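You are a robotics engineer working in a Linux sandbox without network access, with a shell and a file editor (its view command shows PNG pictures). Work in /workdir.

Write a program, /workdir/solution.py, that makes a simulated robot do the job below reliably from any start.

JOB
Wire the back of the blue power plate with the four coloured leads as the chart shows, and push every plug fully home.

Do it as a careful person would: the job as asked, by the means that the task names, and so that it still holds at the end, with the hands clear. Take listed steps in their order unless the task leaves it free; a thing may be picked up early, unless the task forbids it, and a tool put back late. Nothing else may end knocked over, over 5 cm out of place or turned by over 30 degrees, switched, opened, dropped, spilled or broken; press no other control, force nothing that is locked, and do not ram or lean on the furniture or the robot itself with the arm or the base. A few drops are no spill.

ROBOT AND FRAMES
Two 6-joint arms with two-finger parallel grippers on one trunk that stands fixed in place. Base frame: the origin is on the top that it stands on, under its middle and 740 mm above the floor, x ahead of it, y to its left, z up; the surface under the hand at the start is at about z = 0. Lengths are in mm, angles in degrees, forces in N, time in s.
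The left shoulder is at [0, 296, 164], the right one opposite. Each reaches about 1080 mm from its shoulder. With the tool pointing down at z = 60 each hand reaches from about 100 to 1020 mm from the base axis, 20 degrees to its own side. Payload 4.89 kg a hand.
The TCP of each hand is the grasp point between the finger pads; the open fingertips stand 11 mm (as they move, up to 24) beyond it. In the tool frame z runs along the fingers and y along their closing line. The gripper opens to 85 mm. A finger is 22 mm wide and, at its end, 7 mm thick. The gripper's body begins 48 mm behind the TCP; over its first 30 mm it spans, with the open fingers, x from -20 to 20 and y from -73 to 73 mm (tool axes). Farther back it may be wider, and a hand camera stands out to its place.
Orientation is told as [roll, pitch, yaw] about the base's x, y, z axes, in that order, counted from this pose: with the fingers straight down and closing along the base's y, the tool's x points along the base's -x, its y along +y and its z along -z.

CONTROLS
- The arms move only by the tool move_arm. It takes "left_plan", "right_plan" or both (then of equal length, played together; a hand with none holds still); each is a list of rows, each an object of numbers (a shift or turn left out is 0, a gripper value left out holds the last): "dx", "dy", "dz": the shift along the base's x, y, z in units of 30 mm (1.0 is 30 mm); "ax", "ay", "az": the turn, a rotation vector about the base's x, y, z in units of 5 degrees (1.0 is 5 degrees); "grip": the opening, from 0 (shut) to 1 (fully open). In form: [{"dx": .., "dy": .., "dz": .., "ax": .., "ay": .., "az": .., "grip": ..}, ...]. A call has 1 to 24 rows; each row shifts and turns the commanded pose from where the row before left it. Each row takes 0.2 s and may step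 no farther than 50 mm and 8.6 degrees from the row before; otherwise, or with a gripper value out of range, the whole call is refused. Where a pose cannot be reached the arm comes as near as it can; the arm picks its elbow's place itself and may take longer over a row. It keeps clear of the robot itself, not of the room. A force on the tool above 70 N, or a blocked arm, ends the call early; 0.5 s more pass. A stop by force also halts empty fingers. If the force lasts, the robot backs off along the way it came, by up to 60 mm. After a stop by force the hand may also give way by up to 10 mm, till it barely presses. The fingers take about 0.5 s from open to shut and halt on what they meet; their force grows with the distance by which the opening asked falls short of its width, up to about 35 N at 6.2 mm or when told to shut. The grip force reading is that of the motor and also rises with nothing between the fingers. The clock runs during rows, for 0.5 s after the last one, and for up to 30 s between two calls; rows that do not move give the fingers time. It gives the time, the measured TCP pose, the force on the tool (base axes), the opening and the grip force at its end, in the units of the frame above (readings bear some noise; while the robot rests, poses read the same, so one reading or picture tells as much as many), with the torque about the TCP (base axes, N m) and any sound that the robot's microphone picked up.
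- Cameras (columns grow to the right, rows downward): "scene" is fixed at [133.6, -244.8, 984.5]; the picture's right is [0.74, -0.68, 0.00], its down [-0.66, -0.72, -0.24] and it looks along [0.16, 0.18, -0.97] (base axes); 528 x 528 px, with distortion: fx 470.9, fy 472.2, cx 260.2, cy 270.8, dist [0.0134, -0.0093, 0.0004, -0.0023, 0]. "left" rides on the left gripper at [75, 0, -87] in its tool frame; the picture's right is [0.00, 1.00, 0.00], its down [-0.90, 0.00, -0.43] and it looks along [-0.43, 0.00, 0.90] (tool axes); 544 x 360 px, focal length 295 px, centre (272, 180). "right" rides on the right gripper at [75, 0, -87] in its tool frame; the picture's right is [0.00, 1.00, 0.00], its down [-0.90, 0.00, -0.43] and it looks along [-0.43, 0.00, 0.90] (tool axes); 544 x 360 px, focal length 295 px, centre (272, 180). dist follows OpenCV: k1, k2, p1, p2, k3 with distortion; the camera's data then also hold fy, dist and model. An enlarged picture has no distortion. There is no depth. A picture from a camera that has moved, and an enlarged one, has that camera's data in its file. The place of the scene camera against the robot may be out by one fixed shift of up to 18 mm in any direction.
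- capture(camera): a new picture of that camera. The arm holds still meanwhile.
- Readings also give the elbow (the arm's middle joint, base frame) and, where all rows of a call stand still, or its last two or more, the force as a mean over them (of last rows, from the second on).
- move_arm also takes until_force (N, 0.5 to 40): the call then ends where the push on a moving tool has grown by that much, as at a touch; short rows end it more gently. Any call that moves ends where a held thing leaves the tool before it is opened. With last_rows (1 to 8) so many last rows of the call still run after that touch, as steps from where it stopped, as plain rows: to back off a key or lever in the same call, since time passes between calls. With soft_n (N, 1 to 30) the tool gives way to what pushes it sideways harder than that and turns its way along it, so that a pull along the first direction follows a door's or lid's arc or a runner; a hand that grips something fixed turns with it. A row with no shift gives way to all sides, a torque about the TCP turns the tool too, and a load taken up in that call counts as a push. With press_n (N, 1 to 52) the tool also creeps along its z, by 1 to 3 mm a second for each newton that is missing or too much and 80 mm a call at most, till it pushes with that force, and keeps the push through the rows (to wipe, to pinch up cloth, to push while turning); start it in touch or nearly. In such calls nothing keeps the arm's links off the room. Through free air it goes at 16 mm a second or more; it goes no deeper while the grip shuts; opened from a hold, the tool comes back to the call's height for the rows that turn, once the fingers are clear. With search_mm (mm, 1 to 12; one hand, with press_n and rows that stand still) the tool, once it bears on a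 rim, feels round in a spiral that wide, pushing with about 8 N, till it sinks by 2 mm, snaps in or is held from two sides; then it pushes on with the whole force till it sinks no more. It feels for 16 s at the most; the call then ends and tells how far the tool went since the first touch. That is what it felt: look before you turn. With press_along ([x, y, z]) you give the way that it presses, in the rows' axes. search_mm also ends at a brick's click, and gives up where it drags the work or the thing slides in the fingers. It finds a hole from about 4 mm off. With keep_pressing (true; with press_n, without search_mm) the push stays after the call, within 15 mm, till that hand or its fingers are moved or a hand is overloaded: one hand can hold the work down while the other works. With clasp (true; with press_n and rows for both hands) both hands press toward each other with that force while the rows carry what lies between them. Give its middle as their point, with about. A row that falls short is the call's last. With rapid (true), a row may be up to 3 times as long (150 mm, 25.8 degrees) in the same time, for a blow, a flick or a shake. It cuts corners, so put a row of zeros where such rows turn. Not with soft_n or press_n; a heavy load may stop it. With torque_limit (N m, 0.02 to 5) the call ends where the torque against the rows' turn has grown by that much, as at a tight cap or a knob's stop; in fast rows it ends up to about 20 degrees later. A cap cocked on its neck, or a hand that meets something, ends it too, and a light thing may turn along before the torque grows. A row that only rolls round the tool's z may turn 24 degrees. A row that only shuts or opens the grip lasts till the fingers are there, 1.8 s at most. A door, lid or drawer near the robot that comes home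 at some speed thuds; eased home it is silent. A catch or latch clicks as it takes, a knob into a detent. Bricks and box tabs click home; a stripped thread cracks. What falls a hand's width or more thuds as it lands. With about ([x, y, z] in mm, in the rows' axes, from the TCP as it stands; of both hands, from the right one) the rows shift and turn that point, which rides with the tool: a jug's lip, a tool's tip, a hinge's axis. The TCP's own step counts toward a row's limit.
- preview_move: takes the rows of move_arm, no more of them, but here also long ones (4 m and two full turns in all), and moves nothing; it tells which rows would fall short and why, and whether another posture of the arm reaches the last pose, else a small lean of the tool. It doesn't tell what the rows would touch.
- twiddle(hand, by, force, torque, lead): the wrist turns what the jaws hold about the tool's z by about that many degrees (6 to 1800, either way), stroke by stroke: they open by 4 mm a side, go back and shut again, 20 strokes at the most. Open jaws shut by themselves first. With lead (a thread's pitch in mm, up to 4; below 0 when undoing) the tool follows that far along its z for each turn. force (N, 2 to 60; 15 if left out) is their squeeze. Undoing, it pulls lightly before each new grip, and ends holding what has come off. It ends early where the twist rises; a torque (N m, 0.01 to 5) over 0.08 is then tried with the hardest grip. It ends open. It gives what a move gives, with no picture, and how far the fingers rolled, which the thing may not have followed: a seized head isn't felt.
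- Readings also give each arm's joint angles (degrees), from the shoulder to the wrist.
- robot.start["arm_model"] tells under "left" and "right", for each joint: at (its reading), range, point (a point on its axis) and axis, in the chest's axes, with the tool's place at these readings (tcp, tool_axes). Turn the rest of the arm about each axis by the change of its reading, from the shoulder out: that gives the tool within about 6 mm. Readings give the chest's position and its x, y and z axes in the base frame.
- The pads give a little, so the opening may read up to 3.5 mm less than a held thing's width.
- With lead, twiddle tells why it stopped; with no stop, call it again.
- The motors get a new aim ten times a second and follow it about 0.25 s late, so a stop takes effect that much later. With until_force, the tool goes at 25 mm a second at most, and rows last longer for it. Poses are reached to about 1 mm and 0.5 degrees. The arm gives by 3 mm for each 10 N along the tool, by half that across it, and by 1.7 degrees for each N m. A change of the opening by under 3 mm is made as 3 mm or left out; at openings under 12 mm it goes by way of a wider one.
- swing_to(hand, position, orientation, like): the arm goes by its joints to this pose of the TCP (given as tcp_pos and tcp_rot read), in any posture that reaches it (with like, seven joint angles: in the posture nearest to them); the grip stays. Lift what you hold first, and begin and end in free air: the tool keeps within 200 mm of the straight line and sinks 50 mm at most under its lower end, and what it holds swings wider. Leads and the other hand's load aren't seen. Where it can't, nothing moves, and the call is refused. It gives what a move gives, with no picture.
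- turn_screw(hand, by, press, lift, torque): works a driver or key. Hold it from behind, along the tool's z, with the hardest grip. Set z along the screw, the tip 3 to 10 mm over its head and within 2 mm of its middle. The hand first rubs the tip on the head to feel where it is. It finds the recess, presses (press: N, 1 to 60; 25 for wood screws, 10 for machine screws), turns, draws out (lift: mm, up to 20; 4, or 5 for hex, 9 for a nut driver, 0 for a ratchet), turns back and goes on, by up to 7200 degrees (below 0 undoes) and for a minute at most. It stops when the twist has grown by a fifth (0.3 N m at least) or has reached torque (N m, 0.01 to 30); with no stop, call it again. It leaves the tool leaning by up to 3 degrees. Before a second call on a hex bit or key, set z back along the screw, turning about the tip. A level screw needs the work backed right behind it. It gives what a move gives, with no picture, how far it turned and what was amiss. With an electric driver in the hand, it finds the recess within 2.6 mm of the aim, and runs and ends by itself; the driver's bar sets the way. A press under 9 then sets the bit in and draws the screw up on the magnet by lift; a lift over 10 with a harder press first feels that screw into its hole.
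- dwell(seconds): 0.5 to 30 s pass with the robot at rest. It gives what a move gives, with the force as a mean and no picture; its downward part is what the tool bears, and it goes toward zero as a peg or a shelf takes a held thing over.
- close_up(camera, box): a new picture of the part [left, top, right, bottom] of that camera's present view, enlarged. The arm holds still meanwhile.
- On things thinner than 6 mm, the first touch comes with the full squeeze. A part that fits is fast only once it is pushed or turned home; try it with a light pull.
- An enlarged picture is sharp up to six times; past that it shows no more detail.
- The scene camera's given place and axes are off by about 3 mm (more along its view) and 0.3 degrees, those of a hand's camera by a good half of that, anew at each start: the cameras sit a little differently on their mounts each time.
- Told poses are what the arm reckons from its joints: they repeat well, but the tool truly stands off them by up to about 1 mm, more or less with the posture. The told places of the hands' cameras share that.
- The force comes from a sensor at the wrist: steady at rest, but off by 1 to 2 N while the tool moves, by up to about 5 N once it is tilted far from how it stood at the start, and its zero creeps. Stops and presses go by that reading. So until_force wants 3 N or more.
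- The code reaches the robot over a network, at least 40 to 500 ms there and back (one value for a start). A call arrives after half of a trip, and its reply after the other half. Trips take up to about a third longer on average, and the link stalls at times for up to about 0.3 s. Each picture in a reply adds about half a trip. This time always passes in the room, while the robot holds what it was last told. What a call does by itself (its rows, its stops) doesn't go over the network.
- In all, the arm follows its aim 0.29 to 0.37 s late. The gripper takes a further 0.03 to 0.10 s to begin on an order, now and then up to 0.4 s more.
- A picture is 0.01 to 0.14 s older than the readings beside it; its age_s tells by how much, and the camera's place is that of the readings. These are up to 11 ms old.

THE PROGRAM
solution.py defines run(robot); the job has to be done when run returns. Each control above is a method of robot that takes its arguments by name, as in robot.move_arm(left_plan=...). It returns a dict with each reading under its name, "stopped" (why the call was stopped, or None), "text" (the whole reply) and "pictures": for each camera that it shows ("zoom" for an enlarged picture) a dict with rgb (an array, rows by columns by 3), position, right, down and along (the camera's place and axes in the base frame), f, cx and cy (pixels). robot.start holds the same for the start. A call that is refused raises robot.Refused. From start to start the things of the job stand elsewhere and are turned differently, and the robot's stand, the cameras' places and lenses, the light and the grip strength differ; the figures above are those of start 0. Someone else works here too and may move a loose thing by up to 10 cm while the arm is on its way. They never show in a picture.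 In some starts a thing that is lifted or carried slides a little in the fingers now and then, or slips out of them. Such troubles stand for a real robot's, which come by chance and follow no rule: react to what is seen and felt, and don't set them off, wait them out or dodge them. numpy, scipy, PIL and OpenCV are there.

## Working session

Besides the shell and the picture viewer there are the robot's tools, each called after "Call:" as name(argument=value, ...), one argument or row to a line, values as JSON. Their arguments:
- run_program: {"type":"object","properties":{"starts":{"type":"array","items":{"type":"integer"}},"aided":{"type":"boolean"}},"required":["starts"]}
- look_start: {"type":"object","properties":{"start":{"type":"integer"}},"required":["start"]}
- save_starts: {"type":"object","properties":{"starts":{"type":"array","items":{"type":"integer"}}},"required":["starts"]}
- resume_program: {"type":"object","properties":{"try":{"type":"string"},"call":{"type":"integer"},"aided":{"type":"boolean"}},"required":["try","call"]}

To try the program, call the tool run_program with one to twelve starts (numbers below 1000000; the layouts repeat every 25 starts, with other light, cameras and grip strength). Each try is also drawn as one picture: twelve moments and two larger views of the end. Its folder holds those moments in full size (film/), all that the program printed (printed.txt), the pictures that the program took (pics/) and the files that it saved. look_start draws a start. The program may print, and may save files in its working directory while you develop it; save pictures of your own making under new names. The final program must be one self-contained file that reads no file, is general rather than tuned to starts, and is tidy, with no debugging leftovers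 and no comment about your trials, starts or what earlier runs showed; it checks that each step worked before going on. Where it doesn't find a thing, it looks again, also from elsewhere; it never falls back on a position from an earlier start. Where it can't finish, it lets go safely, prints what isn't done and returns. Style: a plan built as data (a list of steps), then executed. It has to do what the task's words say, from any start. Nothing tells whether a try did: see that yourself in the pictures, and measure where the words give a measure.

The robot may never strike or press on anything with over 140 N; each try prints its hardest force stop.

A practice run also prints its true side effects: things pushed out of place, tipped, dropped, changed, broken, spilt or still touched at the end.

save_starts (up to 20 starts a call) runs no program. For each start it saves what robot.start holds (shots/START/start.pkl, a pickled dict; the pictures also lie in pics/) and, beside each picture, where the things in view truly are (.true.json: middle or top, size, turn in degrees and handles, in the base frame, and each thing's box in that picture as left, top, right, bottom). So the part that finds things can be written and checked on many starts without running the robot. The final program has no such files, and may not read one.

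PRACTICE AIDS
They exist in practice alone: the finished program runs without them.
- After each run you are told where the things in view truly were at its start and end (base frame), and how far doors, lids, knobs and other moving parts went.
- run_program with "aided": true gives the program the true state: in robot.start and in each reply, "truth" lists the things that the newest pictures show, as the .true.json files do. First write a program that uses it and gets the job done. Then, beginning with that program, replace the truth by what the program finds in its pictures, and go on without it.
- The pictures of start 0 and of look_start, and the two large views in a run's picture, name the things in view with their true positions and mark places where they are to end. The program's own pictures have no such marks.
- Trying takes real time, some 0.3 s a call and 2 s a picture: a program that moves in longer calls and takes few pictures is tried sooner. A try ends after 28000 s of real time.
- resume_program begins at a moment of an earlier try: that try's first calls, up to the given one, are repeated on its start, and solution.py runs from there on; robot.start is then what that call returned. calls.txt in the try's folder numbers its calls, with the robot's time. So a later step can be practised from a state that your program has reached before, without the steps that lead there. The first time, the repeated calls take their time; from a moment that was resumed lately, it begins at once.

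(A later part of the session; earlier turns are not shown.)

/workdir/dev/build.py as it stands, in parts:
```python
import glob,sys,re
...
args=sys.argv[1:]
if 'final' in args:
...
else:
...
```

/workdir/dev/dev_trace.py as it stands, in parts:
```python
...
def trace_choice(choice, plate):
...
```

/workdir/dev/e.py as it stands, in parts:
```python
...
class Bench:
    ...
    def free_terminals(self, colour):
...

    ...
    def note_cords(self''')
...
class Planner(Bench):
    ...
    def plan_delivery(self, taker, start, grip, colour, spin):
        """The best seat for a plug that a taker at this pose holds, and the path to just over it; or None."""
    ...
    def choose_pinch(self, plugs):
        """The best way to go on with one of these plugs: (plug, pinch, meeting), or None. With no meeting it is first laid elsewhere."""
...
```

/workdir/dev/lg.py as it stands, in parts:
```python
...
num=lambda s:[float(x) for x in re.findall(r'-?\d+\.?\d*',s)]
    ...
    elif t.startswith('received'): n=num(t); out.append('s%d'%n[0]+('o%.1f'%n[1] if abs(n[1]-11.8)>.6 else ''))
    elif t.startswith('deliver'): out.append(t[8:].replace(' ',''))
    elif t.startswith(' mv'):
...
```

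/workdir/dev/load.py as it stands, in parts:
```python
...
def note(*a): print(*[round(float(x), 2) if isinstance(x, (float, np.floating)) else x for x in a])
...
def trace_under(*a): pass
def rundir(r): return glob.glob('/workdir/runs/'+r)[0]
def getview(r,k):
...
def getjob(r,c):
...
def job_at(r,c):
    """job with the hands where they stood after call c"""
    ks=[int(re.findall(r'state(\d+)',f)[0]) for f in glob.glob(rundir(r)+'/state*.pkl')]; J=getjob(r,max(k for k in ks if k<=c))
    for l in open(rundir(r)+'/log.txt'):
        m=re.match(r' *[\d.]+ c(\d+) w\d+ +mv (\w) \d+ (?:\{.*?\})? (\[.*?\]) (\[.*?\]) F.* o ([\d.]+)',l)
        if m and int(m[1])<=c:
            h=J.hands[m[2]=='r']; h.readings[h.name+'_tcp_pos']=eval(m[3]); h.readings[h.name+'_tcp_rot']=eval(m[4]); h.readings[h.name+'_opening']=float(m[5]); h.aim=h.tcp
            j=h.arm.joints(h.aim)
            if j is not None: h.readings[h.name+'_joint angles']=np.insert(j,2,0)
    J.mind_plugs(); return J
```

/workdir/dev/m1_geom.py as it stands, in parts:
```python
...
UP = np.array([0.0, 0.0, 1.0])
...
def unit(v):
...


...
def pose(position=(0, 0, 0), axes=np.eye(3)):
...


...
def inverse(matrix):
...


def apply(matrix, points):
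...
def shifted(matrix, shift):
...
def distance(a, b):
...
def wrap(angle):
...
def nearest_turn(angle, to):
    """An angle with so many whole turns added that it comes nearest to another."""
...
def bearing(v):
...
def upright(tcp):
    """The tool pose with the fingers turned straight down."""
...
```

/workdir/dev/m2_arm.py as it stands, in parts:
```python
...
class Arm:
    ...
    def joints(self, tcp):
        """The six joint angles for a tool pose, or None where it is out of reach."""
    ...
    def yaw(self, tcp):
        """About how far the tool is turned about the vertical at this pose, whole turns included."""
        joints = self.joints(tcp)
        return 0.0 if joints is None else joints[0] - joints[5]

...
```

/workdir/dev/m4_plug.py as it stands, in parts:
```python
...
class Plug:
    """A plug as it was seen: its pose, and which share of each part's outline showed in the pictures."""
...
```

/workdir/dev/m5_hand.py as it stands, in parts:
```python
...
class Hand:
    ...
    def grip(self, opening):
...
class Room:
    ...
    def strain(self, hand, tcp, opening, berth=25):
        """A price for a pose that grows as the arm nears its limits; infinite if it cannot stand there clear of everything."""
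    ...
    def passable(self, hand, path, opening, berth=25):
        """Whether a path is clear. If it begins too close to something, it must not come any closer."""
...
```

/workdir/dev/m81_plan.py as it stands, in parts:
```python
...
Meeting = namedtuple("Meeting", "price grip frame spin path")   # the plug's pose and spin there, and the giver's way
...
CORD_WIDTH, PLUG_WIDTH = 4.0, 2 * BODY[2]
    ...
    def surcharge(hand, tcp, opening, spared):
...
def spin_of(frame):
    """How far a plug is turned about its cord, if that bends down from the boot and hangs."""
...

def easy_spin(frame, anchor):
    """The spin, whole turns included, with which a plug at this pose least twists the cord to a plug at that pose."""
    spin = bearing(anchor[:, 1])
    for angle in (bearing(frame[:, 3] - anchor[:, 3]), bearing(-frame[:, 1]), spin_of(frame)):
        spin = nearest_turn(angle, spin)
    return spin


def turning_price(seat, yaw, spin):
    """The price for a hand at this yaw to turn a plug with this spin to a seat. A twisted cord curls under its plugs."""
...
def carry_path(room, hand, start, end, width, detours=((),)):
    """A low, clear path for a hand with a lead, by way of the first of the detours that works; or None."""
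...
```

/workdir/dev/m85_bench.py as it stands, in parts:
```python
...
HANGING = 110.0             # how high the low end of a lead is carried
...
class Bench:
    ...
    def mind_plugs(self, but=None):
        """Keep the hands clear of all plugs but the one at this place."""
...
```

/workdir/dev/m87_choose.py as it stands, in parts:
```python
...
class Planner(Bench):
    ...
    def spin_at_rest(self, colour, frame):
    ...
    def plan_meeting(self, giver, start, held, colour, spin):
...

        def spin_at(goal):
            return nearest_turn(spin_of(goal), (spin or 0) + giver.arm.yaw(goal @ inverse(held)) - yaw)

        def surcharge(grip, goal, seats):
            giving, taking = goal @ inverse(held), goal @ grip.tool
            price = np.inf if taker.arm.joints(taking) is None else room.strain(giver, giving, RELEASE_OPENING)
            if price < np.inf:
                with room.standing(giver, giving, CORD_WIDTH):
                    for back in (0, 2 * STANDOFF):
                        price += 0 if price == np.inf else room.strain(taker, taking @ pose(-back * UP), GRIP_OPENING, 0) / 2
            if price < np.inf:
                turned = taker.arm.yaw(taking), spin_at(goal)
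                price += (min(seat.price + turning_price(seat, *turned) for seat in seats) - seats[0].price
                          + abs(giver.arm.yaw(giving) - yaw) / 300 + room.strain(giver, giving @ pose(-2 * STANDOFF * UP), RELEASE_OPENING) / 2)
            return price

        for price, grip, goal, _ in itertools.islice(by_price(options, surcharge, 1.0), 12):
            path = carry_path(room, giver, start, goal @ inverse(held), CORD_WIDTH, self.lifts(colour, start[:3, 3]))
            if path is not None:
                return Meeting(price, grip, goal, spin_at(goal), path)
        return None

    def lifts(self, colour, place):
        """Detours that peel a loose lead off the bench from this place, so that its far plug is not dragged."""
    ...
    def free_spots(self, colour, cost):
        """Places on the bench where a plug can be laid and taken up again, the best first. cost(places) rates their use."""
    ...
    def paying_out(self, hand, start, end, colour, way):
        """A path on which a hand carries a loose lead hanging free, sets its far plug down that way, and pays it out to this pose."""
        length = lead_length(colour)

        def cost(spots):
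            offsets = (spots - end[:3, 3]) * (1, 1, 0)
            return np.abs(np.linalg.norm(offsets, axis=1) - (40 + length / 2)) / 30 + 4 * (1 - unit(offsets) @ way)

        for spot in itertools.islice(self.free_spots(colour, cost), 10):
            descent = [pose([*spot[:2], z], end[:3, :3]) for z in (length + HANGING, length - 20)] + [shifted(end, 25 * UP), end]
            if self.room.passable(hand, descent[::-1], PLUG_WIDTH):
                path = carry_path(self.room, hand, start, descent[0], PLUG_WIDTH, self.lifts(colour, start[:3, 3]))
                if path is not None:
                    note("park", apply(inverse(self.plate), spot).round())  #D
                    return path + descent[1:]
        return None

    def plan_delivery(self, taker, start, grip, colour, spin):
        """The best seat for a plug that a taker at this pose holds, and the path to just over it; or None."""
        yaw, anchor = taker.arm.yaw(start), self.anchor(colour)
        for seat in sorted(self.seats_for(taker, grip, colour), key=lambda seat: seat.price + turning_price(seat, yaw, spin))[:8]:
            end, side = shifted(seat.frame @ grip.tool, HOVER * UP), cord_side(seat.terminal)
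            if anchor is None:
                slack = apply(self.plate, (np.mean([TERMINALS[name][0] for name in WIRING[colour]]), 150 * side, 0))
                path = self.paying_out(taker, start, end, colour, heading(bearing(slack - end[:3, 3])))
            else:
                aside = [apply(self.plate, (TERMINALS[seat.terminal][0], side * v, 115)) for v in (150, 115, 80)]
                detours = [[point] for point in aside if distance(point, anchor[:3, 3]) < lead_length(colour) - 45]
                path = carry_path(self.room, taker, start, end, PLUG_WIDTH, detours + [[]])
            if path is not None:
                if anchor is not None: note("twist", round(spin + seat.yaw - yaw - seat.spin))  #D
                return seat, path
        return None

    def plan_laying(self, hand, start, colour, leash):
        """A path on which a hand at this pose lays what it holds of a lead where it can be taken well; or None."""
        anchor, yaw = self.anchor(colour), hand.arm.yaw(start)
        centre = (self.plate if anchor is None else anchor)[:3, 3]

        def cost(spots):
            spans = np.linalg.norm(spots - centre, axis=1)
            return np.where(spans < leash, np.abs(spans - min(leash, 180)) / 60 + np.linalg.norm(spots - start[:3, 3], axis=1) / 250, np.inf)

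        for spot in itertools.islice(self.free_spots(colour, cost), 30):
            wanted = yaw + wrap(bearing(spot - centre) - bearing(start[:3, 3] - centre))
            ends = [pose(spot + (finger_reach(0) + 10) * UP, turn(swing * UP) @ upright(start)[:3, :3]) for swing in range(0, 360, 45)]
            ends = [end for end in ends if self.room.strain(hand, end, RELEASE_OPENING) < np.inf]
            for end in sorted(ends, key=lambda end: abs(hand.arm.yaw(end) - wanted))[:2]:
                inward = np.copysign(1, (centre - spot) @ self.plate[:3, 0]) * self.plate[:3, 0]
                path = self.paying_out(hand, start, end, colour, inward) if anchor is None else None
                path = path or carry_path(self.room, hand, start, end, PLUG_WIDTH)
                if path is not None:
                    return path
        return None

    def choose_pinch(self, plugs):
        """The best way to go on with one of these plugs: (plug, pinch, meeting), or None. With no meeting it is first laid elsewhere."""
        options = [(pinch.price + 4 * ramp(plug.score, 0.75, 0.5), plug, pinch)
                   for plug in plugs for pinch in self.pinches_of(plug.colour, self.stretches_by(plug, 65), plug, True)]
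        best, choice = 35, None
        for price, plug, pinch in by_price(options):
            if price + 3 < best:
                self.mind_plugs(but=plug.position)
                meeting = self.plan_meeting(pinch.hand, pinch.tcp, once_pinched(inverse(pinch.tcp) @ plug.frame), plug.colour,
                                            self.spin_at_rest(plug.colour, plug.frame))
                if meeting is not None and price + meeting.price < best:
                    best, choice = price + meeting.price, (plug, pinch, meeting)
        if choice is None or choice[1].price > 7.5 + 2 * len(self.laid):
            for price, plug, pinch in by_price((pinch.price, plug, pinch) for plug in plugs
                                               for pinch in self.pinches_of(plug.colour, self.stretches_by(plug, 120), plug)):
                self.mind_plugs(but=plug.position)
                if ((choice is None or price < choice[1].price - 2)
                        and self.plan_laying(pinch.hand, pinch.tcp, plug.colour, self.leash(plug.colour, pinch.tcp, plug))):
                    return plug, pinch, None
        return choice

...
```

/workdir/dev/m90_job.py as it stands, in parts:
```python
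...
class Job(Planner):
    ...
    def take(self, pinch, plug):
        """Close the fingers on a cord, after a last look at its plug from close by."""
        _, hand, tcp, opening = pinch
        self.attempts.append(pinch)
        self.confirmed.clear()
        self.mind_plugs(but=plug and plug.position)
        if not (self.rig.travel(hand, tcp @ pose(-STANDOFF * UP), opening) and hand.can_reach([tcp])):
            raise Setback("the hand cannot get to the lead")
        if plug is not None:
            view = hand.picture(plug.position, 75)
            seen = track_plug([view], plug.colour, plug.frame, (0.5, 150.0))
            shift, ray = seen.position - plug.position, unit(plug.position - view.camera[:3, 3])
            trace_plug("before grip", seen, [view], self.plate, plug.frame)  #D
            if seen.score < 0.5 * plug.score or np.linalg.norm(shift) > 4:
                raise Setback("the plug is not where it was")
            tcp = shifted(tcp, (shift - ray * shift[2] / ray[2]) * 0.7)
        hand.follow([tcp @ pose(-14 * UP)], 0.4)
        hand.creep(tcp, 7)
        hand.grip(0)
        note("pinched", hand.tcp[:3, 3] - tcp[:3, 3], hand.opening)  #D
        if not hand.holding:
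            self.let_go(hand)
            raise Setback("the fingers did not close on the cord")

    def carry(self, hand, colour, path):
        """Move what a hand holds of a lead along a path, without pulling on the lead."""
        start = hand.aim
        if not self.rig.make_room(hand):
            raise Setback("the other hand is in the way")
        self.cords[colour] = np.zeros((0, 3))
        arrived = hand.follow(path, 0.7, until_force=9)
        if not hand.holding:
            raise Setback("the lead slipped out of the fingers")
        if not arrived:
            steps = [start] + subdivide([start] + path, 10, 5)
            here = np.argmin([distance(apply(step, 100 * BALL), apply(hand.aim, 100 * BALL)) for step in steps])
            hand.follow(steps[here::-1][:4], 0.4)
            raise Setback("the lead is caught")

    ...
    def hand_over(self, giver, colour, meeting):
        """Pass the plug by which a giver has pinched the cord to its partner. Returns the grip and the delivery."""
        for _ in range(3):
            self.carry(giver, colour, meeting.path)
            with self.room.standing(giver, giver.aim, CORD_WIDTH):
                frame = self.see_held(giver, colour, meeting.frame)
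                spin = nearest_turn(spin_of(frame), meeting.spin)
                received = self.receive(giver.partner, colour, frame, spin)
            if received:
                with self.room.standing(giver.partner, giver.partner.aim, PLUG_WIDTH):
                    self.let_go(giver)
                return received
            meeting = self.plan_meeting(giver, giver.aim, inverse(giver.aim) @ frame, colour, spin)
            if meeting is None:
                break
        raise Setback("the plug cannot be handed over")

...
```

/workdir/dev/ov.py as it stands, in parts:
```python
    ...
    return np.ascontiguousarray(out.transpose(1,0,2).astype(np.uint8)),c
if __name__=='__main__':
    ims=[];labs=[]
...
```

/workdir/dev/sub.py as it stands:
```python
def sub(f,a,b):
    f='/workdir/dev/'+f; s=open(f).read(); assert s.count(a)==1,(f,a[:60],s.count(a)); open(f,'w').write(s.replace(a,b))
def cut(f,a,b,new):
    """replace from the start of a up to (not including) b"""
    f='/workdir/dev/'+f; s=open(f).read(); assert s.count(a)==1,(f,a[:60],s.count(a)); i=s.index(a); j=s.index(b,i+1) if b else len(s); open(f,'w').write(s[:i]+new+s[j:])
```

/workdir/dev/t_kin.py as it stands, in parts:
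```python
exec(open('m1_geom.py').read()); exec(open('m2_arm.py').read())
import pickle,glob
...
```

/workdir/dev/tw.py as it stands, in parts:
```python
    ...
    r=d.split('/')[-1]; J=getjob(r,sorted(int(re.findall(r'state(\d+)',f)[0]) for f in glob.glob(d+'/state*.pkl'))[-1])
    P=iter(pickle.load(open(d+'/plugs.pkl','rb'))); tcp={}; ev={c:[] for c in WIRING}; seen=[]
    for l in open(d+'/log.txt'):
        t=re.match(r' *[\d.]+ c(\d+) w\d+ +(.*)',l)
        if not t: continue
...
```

```bash
cd /workdir/dev; nproc; cat > t13.py <<'EOF'
import os; os.environ['OMP_NUM_THREADS']=os.environ['OPENBLAS_NUM_THREADS']='1'
import load
from load import *
from multiprocessing import Pool
def cases(pat):
    for d in sorted(glob.glob('/workdir/runs/'+pat)):
        r=d.split('/')[-1]
        for l in open(d+'/log.txt'):
            m=re.match(r' *[\d.]+ c(\d+) w\d+ +(.*)',l)
            if not m: continue
            if m[2].startswith('STEP'): c=int(m[1]); ks=[]
            if m[2].startswith('examine') and 'None' not in m[2] and float(m[2].split('] ')[1].split()[1])>0.55: ks.append(int(re.findall(r'\d+',m[2])[0]))
            if m[2].startswith('choice') and ks: yield r,c,ks
def work(a):
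    cv2.setNumThreads(0); r,c,ks=a; out=[]; load.note=lambda *a: out.append(' '.join(map(str,a)))
    J=getjob(r,c); P=pickle.load(open(rundir(r)+'/plugs.pkl','rb')); plugs=[]
    for k in ks:
        title,ids,colour,frame,sh=[p for p in P if k in p[1]][0]
        plugs.append(Plug(colour,frame,sh)); J.note_cords([getview(r,i) for i in ids],frame[:3,3],80)
    J.spots[colour]=[p.position for p in plugs]
    t=time.time(); ch=J.choose_pinch(plugs); t1=time.time()
    if ch:
        load.trace_choice(ch,J.plate); p,k,m=ch; J.spots[colour]=[s for s in J.spots[colour] if distance(s,p.position)>8]; J.mind_plugs()
        if m:
            d=J.plan_delivery(k.hand.partner,m.frame@m.grip.tool,m.grip,colour,m.spin)
            out.append('NONE' if d is None else '%s %d p%.1f'%(d[0].terminal,round(bearing((inverse(J.plate)@d[0].frame)[:,1])),d[0].price))
    return '%s/%d %s%d '%(r.split('start')[1],c,colour[0],3-len(J.free_terminals(colour)))+re.sub(r' +',' ',' '.join(out).replace('. ',' ').replace('.]',']').replace('[ ','[').replace('choice ',''))+' %.0f+%.0fs'%(t1-t,time.time()-t1)
if __name__=='__main__':
    C=[c for a in sys.argv[1:] for c in cases(a.split(':')[0]) if ':' not in a or str(c[1]) in a.split(':')[1].split(',')]
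    with Pool(min(len(C),os.cpu_count())) as p:
        for o in p.imap(work,C): print(o,flush=True)
EOF
time python3 t13.py '018_start[39]' 018_start10
```

```text
2
3/34 y1 right p6.7 [ 30 -175] PIN23 t19 o14 m5.4 [-150 110] s-30 park [ 60 -125 6] socket L -150 p1.5 4+1s
3/94 y2 left p9.2 [110 -92] PIN-22 t5 o14 m6.1 [ 0 -55] s0 twist 44 socket L -75 p1.0 8+0s
3/150 b1 right p7.8 [270 7] cord29 t15 o14 m3.3 [-100 110] s15 park [ 80 -140 6] inlet N -105 p0.1 4+1s
3/221 b2 right p4.4 [209 63] cord20 t33 o22 LAY 6+0s
3/255 b2 right p1.1 [96 136] PIN22 t14 o22 m7.1 [ 0 -55] s0 twist 126 inlet N -105 p0.1 14+0s
3/313 r1 left p0.8 [ 5 -106] PIN23 t3 o22 m2.8 [-150 110] s0 park [-100 145 6] switch IN 105 p0.1 2+0s
3/372 r2 right p12.7 [-57 -72] cord-25 t28 o14 m3.5 [-100 110] s0 twist 29 inlet L 90 p0.0 2+0s
3/432 g1 right p0.0 [-181 140] PIN22 t1 o22 m2.6 [-150 110] s-15 park [-80 145 6] socket E 135 p0.8 3+0s
3/489 g2 left p6.6 [-134 108] cord-10 t3 o22 LAY 14+0s
3/568 g2 right p0.0 [-2 114] PIN22 t1 o22 m3.8 [50 110] s-15 twist 37 socket E 120 p0.8 1+0s
9/34 y1 right p1.5 [276 31] PIN24 t1 o22 m2.9 [-150 0] s0 park [ 40 -155 6] switch OUT -105 p0.1 2+0s
9/94 y2 right p6.2 [146 60] cord20 t41 o22 LAY 2+0s
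9/129 y2 left p7.5 [134 100] cord-26 t15 o22 m5.5 [ 50 -110] s30 twist 25 switch OUT -75 p0.1 3+0s
9/199 b1 left p1.8 [-16 -190] PIN23 t1 o14 m2.8 [-150 0] s0 park [ 80 -140 6] inlet N -105 p0.1 2+0s
9/263 b2 right p1.6 [ -3 -192] PIN22 t0 o22 m5.6 [-50 -110] s0 twist -4 socket N -135 p1.6 4+0s
9/319 r1 left p4.7 [-282 10] cord19 t10 o22 m3.8 [-150 0] s15 park [40 100 6] inlet L 75 p0.1 1+0s
9/385 r2 right p7.1 [-128 -71] PIN-23 t7 o14 m6.4 [-100 55] s15 twist 125 switch IN 135 p0.6 9+0s
9/419 r2 right p1.0 [-84 -80] PIN-22 t3 o22 m3.8 [-50 110] s0 twist -5 switch IN 75 p0.1 2+0s
9/479 g1 right p1.7 [-82 -228] PIN22 t1 o22 m2.0 [-150 0] s0 park [-100 100 6] socket E 105 p0.1 2+0s
9/540 g2 right p1.1 [-209 -123] PIN22 t5 o22 m5.0 [ 0 110] s0 twist 54 socket E 105 p0.1 3+0s
10/35 y1 park [20 130 6] right p0.5 [296 -69] PIN22 t12 o22 LAY 3+0s
10/74 y1 right p6.9 [224 -44] PIN23 t8 o14 m13.2 [-300 55] s45 NONE 2+1s
10/120 y1 left p0.5 [-92 153] PIN22 t12 o22 m5.2 [-300 110] s15 park [-220 -125 6] socket L -90 p1.0 2+1s
10/185 y2 right p8.0 [58 129] PIN-22 t26 o22 m12.4 [-50 55] s-15 twist -65 switch OUT 150 p5.0 3+0s
10/240 b1 park [-20 130 6] right p0.2 [291 -15] PIN24 t0 o22 LAY 3+0s
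10/280 b1 left p1.0 [-217 108] PIN22 t14 o22 m7.0 [-300 110] s15 park [-60 130 6] socket N -135 p2.1 2+1s
10/341 b2 right p4.8 [ 9 156] PIN-22 t2 o14 m13.0 [-150 -110] s-15 twist 9 inlet N 180 p3.8 8+0s
10/394 r1 left p0.5 [-285 -53] PIN23 t3 o22 m4.8 [-300 55] s-15 park [-140 130 6] switch IN 75 p0.7 2+0s
10/459 r2 right p13.8 [-164 -47] cord62 t35 o22 LAY 1+0s
10/493 r2 left p1.0 [-138 74] PIN-22 t0 o22 m3.5 [-100 110] s-15 twist -94 inlet L 90 p0.2 2+0s
10/553 g1 park [-20 130 6] right p3.1 [-287 51] PIN22 t2 o14 LAY 4+0s
10/593 g1 left p4.8 [-230 118] PIN-22 t15 o14 m4.3 [-300 110] s-15 park [-140 130 6] socket E 75 p0.5 2+0s
10/661 g2 right p10.0 [-151 -82] cord68 t47 o22 LAY 2+0s
10/696 g2 right p5.4 [-141 160] cord25 t11 o22 LAY 6+0s
10/731 g2 right p7.2 [-32 146] cord-31 t17 o22 LAY 8+0s
10/765 g2 right p0.0 [166 133] PIN22 t5 o22 m10.1 [50 110] s0 twist -157 inlet E 45 p2.6 5+0s
10/799 g2 right p0.8 [165 133] PIN22 t7 o22 m10.0 [-150 110] s0 twist -118 inlet E 45 p2.6 5+0s
real	1m23.116s
user	2m41.324s
sys	0m0.458s
```

```bash
cd /workdir/dev; cat > e.py <<'EOF'
from sub import *
sub('m2_arm.py','''"""About how far the tool''','''"""How far the tool''')
sub('m2_arm.py','return 0.0 if joints is None else joints[0] - joints[5]','return 0.0 if joints is None else nearest_turn(bearing(-upright(tcp)[:, 0]), joints[0] - joints[5])')
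f='m87_choose.py'
cut(f,'        def spin_at(goal):','        def surcharge(grip, goal, seats)','')
sub(f,'''                turned = taker.arm.yaw(taking), spin_at(goal)
                price += (min(seat.price + turning_price(seat, *turned) for seat in seats) - seats[0].price
                          + abs(giver.arm.yaw(giving) - yaw) / 300 + room''','''                swing, onset = giver.arm.yaw(giving) - yaw, taker.arm.yaw(taking)
                price += (min(seat.price + turning_price(seat, onset, spin + swing) for seat in seats) - seats[0].price
                          + abs(swing) / 300 + room''')
sub(f,'Meeting(price, grip, goal, spin_at(goal), path)','Meeting(price, grip, goal, spin + giver.arm.yaw(path[-1]) - yaw, path)')
sub(f,'self.spin_at_rest(plug.colour, plug.frame))','self.spin_at_rest(plug.colour, plug.frame) or 0)')
sub(f,'''            return np.abs(np.linalg.norm(offsets, axis=1) - (40 + length / 2)) / 30 + 4 * (1 - unit(offsets) @ way)''',
'''            spans = np.linalg.norm(offsets, axis=1)
            return np.abs(spans - 0.7 * length) / 45 + np.maximum(0, spans + 40 - length) / 6 + 5 * (1 - unit(offsets) @ way)''')
sub('m81_plan.py','''def easy_spin(''','''def spin_in_hand(tcp, frame):
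    return spin_of(upright(tcp) @ inverse(tcp) @ frame)


def easy_spin(''')
sub('m90_job.py','spin = nearest_turn(spin_of(frame), meeting.spin)','spin = meeting.spin + wrap(spin_in_hand(giver.aim, frame) - spin_in_hand(giver.aim, meeting.frame))')
sub('lg.py',"    elif t.startswith('deliver')","    elif t.startswith('park'): out.append('P(%d,%d)'%tuple(num(t)[:2]))\n    elif t.startswith('twist'): out+=['TW%d'%num(t)[0]]*(abs(num(t)[0])>90)\n    elif t.startswith('seated'): n=num(t.split(']',1)[1]); out.append('!seen%d:%.2f,z%.1f'%(num(t)[0],n[0],n[7]))\n    elif t.startswith('deliver')")
EOF
python3 e.py; time python3 t13.py '018_start[26]' 018_start10:120,280,765 018_start17:34,35,36 2>&1 | cut -c1-150
```

```text
2/34 y1 right p9.7 [138 -96] cord18 t3 o14 m2.5 [-150 55] s0 park [-20 -170 6] switch OUT -105 p0.1 4+0s
2/72 y1 right p9.6 [181 -96] PIN22 t15 o14 m2.7 [-150 55] s0 park [-20 -170 6] switch OUT -105 p0.1 5+0s
2/114 y1 left p1.9 [ 25 -102] PIN22 t6 o14 m2.3 [-150 55] s0 park [-140 -140 6] switch OUT -105 p0.1 2+0s
2/173 y2 left p3.1 [-25 -105] PIN22 t15 o22 m4.1 [-100 -110] s0 twist 64 socket L -105 p0.4 3+0s
2/207 y2 left p2.4 [-29 -109] PIN22 t2 o22 m4.3 [-100 -110] s0 twist 78 socket L -105 p0.4 2+0s
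2/261 b1 right p3.3 [269 -98] PIN22 t15 o14 m3.3 [-150 55] s0 park [-40 -215 6] inlet N -105 p0.1 2+1s
2/357 b2 right p5.8 [147 -43] PIN12 t21 o22 LAY 12+0s
2/412 r1 right p4.9 [-259 -40] cord22 t7 o22 m2.1 [-200 55] s-15 park [-120 130 6] inlet L 75 p0.1 2+0s
2/468 r1 left p4.6 [ 6 -162] PIN23 t8 o22 m2.4 [-150 55] s0 park [-120 130 6] inlet L 105 p0.1 2+0s
2/516 r1 right p4.0 [-118 -164] PIN22 t20 o22 m2.7 [-200 55] s0 park [-120 130 6] switch IN 75 p0.1 4+0s
2/556 r1 left p5.0 [-118 -165] PIN22 t30 o14 m3.0 [-200 55] s0 park [-120 130 6] inlet L 75 p0.1 4+0s
2/595 r1 left p4.5 [-119 -164] PIN22 t16 o22 m2.9 [-200 55] s0 park [-120 130 6] inlet L 75 p0.1 4+0s
2/634 r1 left p3.8 [-102 -178] PIN22 t16 o22 m2.8 [-200 55] s0 park [-120 130 6] inlet L 75 p0.1 3+0s
2/673 r1 left p4.6 [-94 -182] PIN22 t15 o22 m2.6 [-200 55] s0 park [-120 130 6] inlet L 75 p0.1 3+0s
2/673 r1 left p4.6 [-94 -182] PIN22 t15 o22 m2.6 [-200 55] s0 park [-120 130 6] inlet L 75 p0.1 3+0s
2/802 g1 right p0.0 [-34 127] PIN22 t0 o22 m2.4 [-150 55] s0 park [-120 130 6] socket E 105 p0.1 2+0s
2/862 g2 right p0.2 [-26 105] PIN22 t15 o22 m3.8 [-50 110] s0 twist 109 inlet E 135 p1.3 1+0s
6/34 y1 right p1.2 [333 -20] PIN22 t13 o22 m3.2 [-50 110] s-15 park [ 40 -170 6] switch OUT -105 p0.1 2+0s
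6/94 y2 right p9.9 [ 89 -106] cord33 t37 o14 LAY 5+0s
6/131 y2 left p9.9 [ 25 -150] cord-14 t20 o22 LAY 5+0s
6/169 y2 left p7.5 [ 10 -169] cord-22 t14 o22 LAY 12+0s
6/206 y2 right p2.1 [-26 -111] PIN24 t15 o14 m4.5 [ 0 -110] s-15 twist 109 switch OUT -75 p0.1 5+0s
6/262 b1 right p0.3 [251 36] PIN23 t0 o22 m3.6 [-50 110] s-15 park [ 40 -185 6] inlet N -105 p0.1 1+0s
6/324 b2 right p5.4 [254 -17] cord29 t16 o22 m7.6 [100 -55] s30 twist -62 inlet N -75 p0.1 16+0s
6/382 r1 left p7.4 [-302 -53] cord22 t15 o14 m2.9 [-150 55] s15 park [-80 130 6] switch IN 105 p0.1 1+0s
6/432 r1 left p4.3 [-217 -52] cord37 t5 o22 m1.8 [-150 55] s0 park [-80 130 6] switch IN 75 p0.1 1+0s
6/494 r1 right p0.1 [-54 -109] PIN22 t3 o22 m3.1 [-100 110] s0 park [-80 130 6] switch IN 75 p0.1 4+0s
6/553 r2 right p4.3 [ -2 -100] PIN22 t30 o22 m8.1 [-100 55] s15 twist -126 inlet L 60 p1.2 17+0s
6/612 g1 left p0.0 [55 135] PIN22 t0 o22 m2.8 [-100 110] s0 park [-80 130 6] socket E 60 p0.3 1+0s
6/672 g2 left p4.6 [-133 108] PIN22 t15 o14 m5.0 [-150 55] s0 twist 56 inlet E 45 p1.3 2+0s
6/705 g2 left p3.9 [-132 110] PIN22 t15 o14 m5.0 [-50 55] s0 twist 55 inlet E 45 p1.3 2+0s
10/120 y1 left p0.5 [-92 153] PIN22 t12 o22 m4.7 [-300 110] s15 NONE 2+5s
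10/280 b1 left p1.0 [-217 108] PIN22 t14 o22 m7.4 [-300 110] s15 park [-80 130 6] socket N -135 p2.1 2+1s
10/765 g2 right p0.0 [166 133] PIN22 t5 o22 m11.0 [-50 110] s0 twist 82 inlet E -45 p5.6 5+0s
17/35 y1 park [-60 100 6] right p0.0 [256 -205] PIN22 t3 o22 LAY 5+0s
real	1m26.269s
user	2m46.888s
sys	0m0.467s
```

```bash
cd /workdir/dev; cat > e.py <<'EOF'
from sub import *
f='m87_choose.py'
cut(f,'        for spot in itertools.islice(self.free_spots(colour, cost), 10):','    def plan_delivery','''        for spot in itertools.islice(self.free_spots(colour, cost), 80):
            for axes in (end[:3, :3], upright(end)[:3, :3]):
                descent = [pose([*spot[:2], z], axes) for z in (length + HANGING, length - 20)] + [shifted(end, 25 * UP), end]
                if self.room.strain(hand, descent[1], PLUG_WIDTH) < np.inf and self.room.passable(hand, descent[::-1], PLUG_WIDTH):
                    path = carry_path(self.room, hand, start, descent[0], PLUG_WIDTH, self.lifts(colour, start[:3, 3]))
                    if path is not None:
                        note("park", apply(inverse(self.plate), spot).round())  #D
                        return path + descent[1:]
        return carry_path(self.room, hand, start, end, PLUG_WIDTH)

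''')
sub(f,'''                path = self.paying_out(hand, start, end, colour, inward) if anchor is None else None
                path = path or carry_path(self.room, hand, start, end, PLUG_WIDTH)
''','''                path = (self.paying_out(hand, start, end, colour, inward) if anchor is None
                        else carry_path(self.room, hand, start, end, PLUG_WIDTH))
''')
f='m90_job.py'
sub(f,'''        self.cords[colour] = np.zeros((0, 3))
''','''        self.cords[colour], self.spots[colour] = np.zeros((0, 3)), []
        self.mind_plugs()
''')
sub(f,'''        if plug is not None:
            self.spots[colour] = [spot for spot in self.spots[colour] if distance(spot, plug.position) > 8]
''','')
sub('t13.py','[s for s in J.spots[colour] if distance(s,p.position)>8]','[]')
EOF
python3 e.py; time python3 t13.py 018_start10:120,280,74 018_start17 2>&1 | cut -c1-150 | head -14; python3 build.py
```

```text
10/74 y1 right p6.9 [224 -44] PIN23 t8 o14 m13.9 [-300 55] s45 NONE 2+1s
10/120 y1 left p0.5 [-92 153] PIN22 t12 o22 m4.7 [-300 110] s15 park [220 -80 6] socket L -105 p1.0 2+1s
10/280 b1 left p1.0 [-217 108] PIN22 t14 o22 m7.4 [-300 110] s15 park [-80 130 6] socket N -135 p2.1 2+1s
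17/35 y1 park [-60 100 6] right p0.0 [256 -205] PIN22 t3 o22 LAY 5+0s
17/74 y1 park [-240 100 6] right p1.8 [232 -124] PIN19 t21 o22 LAY 46+0s
17/116 y1 left p1.3 [-280 -52] PIN22 t7 o22 m6.2 [-300 55] s0 park [100 -125 6] socket L -75 p1.2 2+5s
17/288 b1 park [-260 -65 6] right p0.0 [76 127] PIN22 t1 o22 LAY 4+0s
17/330 b1 park [-260 -65 6] right p9.7 [65 87] cord19 t14 o22 LAY 3+0s
17/375 b1 left p4.1 [-264 -52] cord24 t0 o22 m4.6 [-300 55] s15 park [ 20 -230 6] socket N -120 p0.5 2+1s
17/431 b1 left p4.1 [-217 -116] PIN-19 t38 o22 m5.9 [-300 55] s15 park [-180 -65 6] socket N -135 p1.3 2+1s
17/678 r1 left p2.0 [-206 -99] PIN22 t2 o22 m6.2 [-300 55] s-15 park [-60 100 6] switch IN 105 p1.4 2+0s
17/741 r2 right p8.5 [-103 110] PIN-22 t5 o14 m4.6 [-100 110] s-15 twist 1 inlet L 150 p1.4 1+0s
17/807 g1 park [-60 100 6] right p7.5 [-116 92] cord20 t7 o22 LAY 10+0s
17/850 g1 park [-60 100 6] right p9.9 [-126 90] cord19 t15 o22 LAY 4+0s
2380 lines
real	0m57.414s
user	1m52.363s
sys	0m0.301s
```

```bash
cd /workdir/dev; cat > lint.py <<'EOF'
import ast,builtins,symtable,re
s=open('../solution.py').read(); t=symtable.symtable(s,'x','exec'); G={x.get_name() for x in t.get_symbols() if x.is_assigned() or x.is_imported() or x.is_namespace()}; used=set()
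def walk(t):
    for x in t.get_symbols():
        if x.is_global() and x.is_referenced():
            used.add(x.get_name())
            if x.get_name() not in G and not hasattr(builtins,x.get_name()): print('undefined',x.get_name(),'in',t.get_name())
    for c in t.get_children(): walk(c)
walk(t); print('unused',G-used-{'run'})
T=ast.parse(s); defs={n.name for n in ast.walk(T) if isinstance(n,ast.FunctionDef)}|{n.attr for n in ast.walk(T) if isinstance(n,ast.Attribute) and isinstance(n.ctx,ast.Store)}
print('self?',{n.attr for n in ast.walk(T) if isinstance(n,ast.Attribute) and isinstance(n.value,ast.Name) and n.value.id=='self'}-defs)
print('once',[d for d in defs if len(re.findall(r'\b'+d+r'\b',s))==1],'longest',max(map(len,s.split('\n'))))
EOF
python3 lint.py
```

```text
unused {'triangulate', 'size'}
self? {'CELL', 'CORNER', 'SCALE'}
once ['__getattr__', 'triangulate'] longest 280
```

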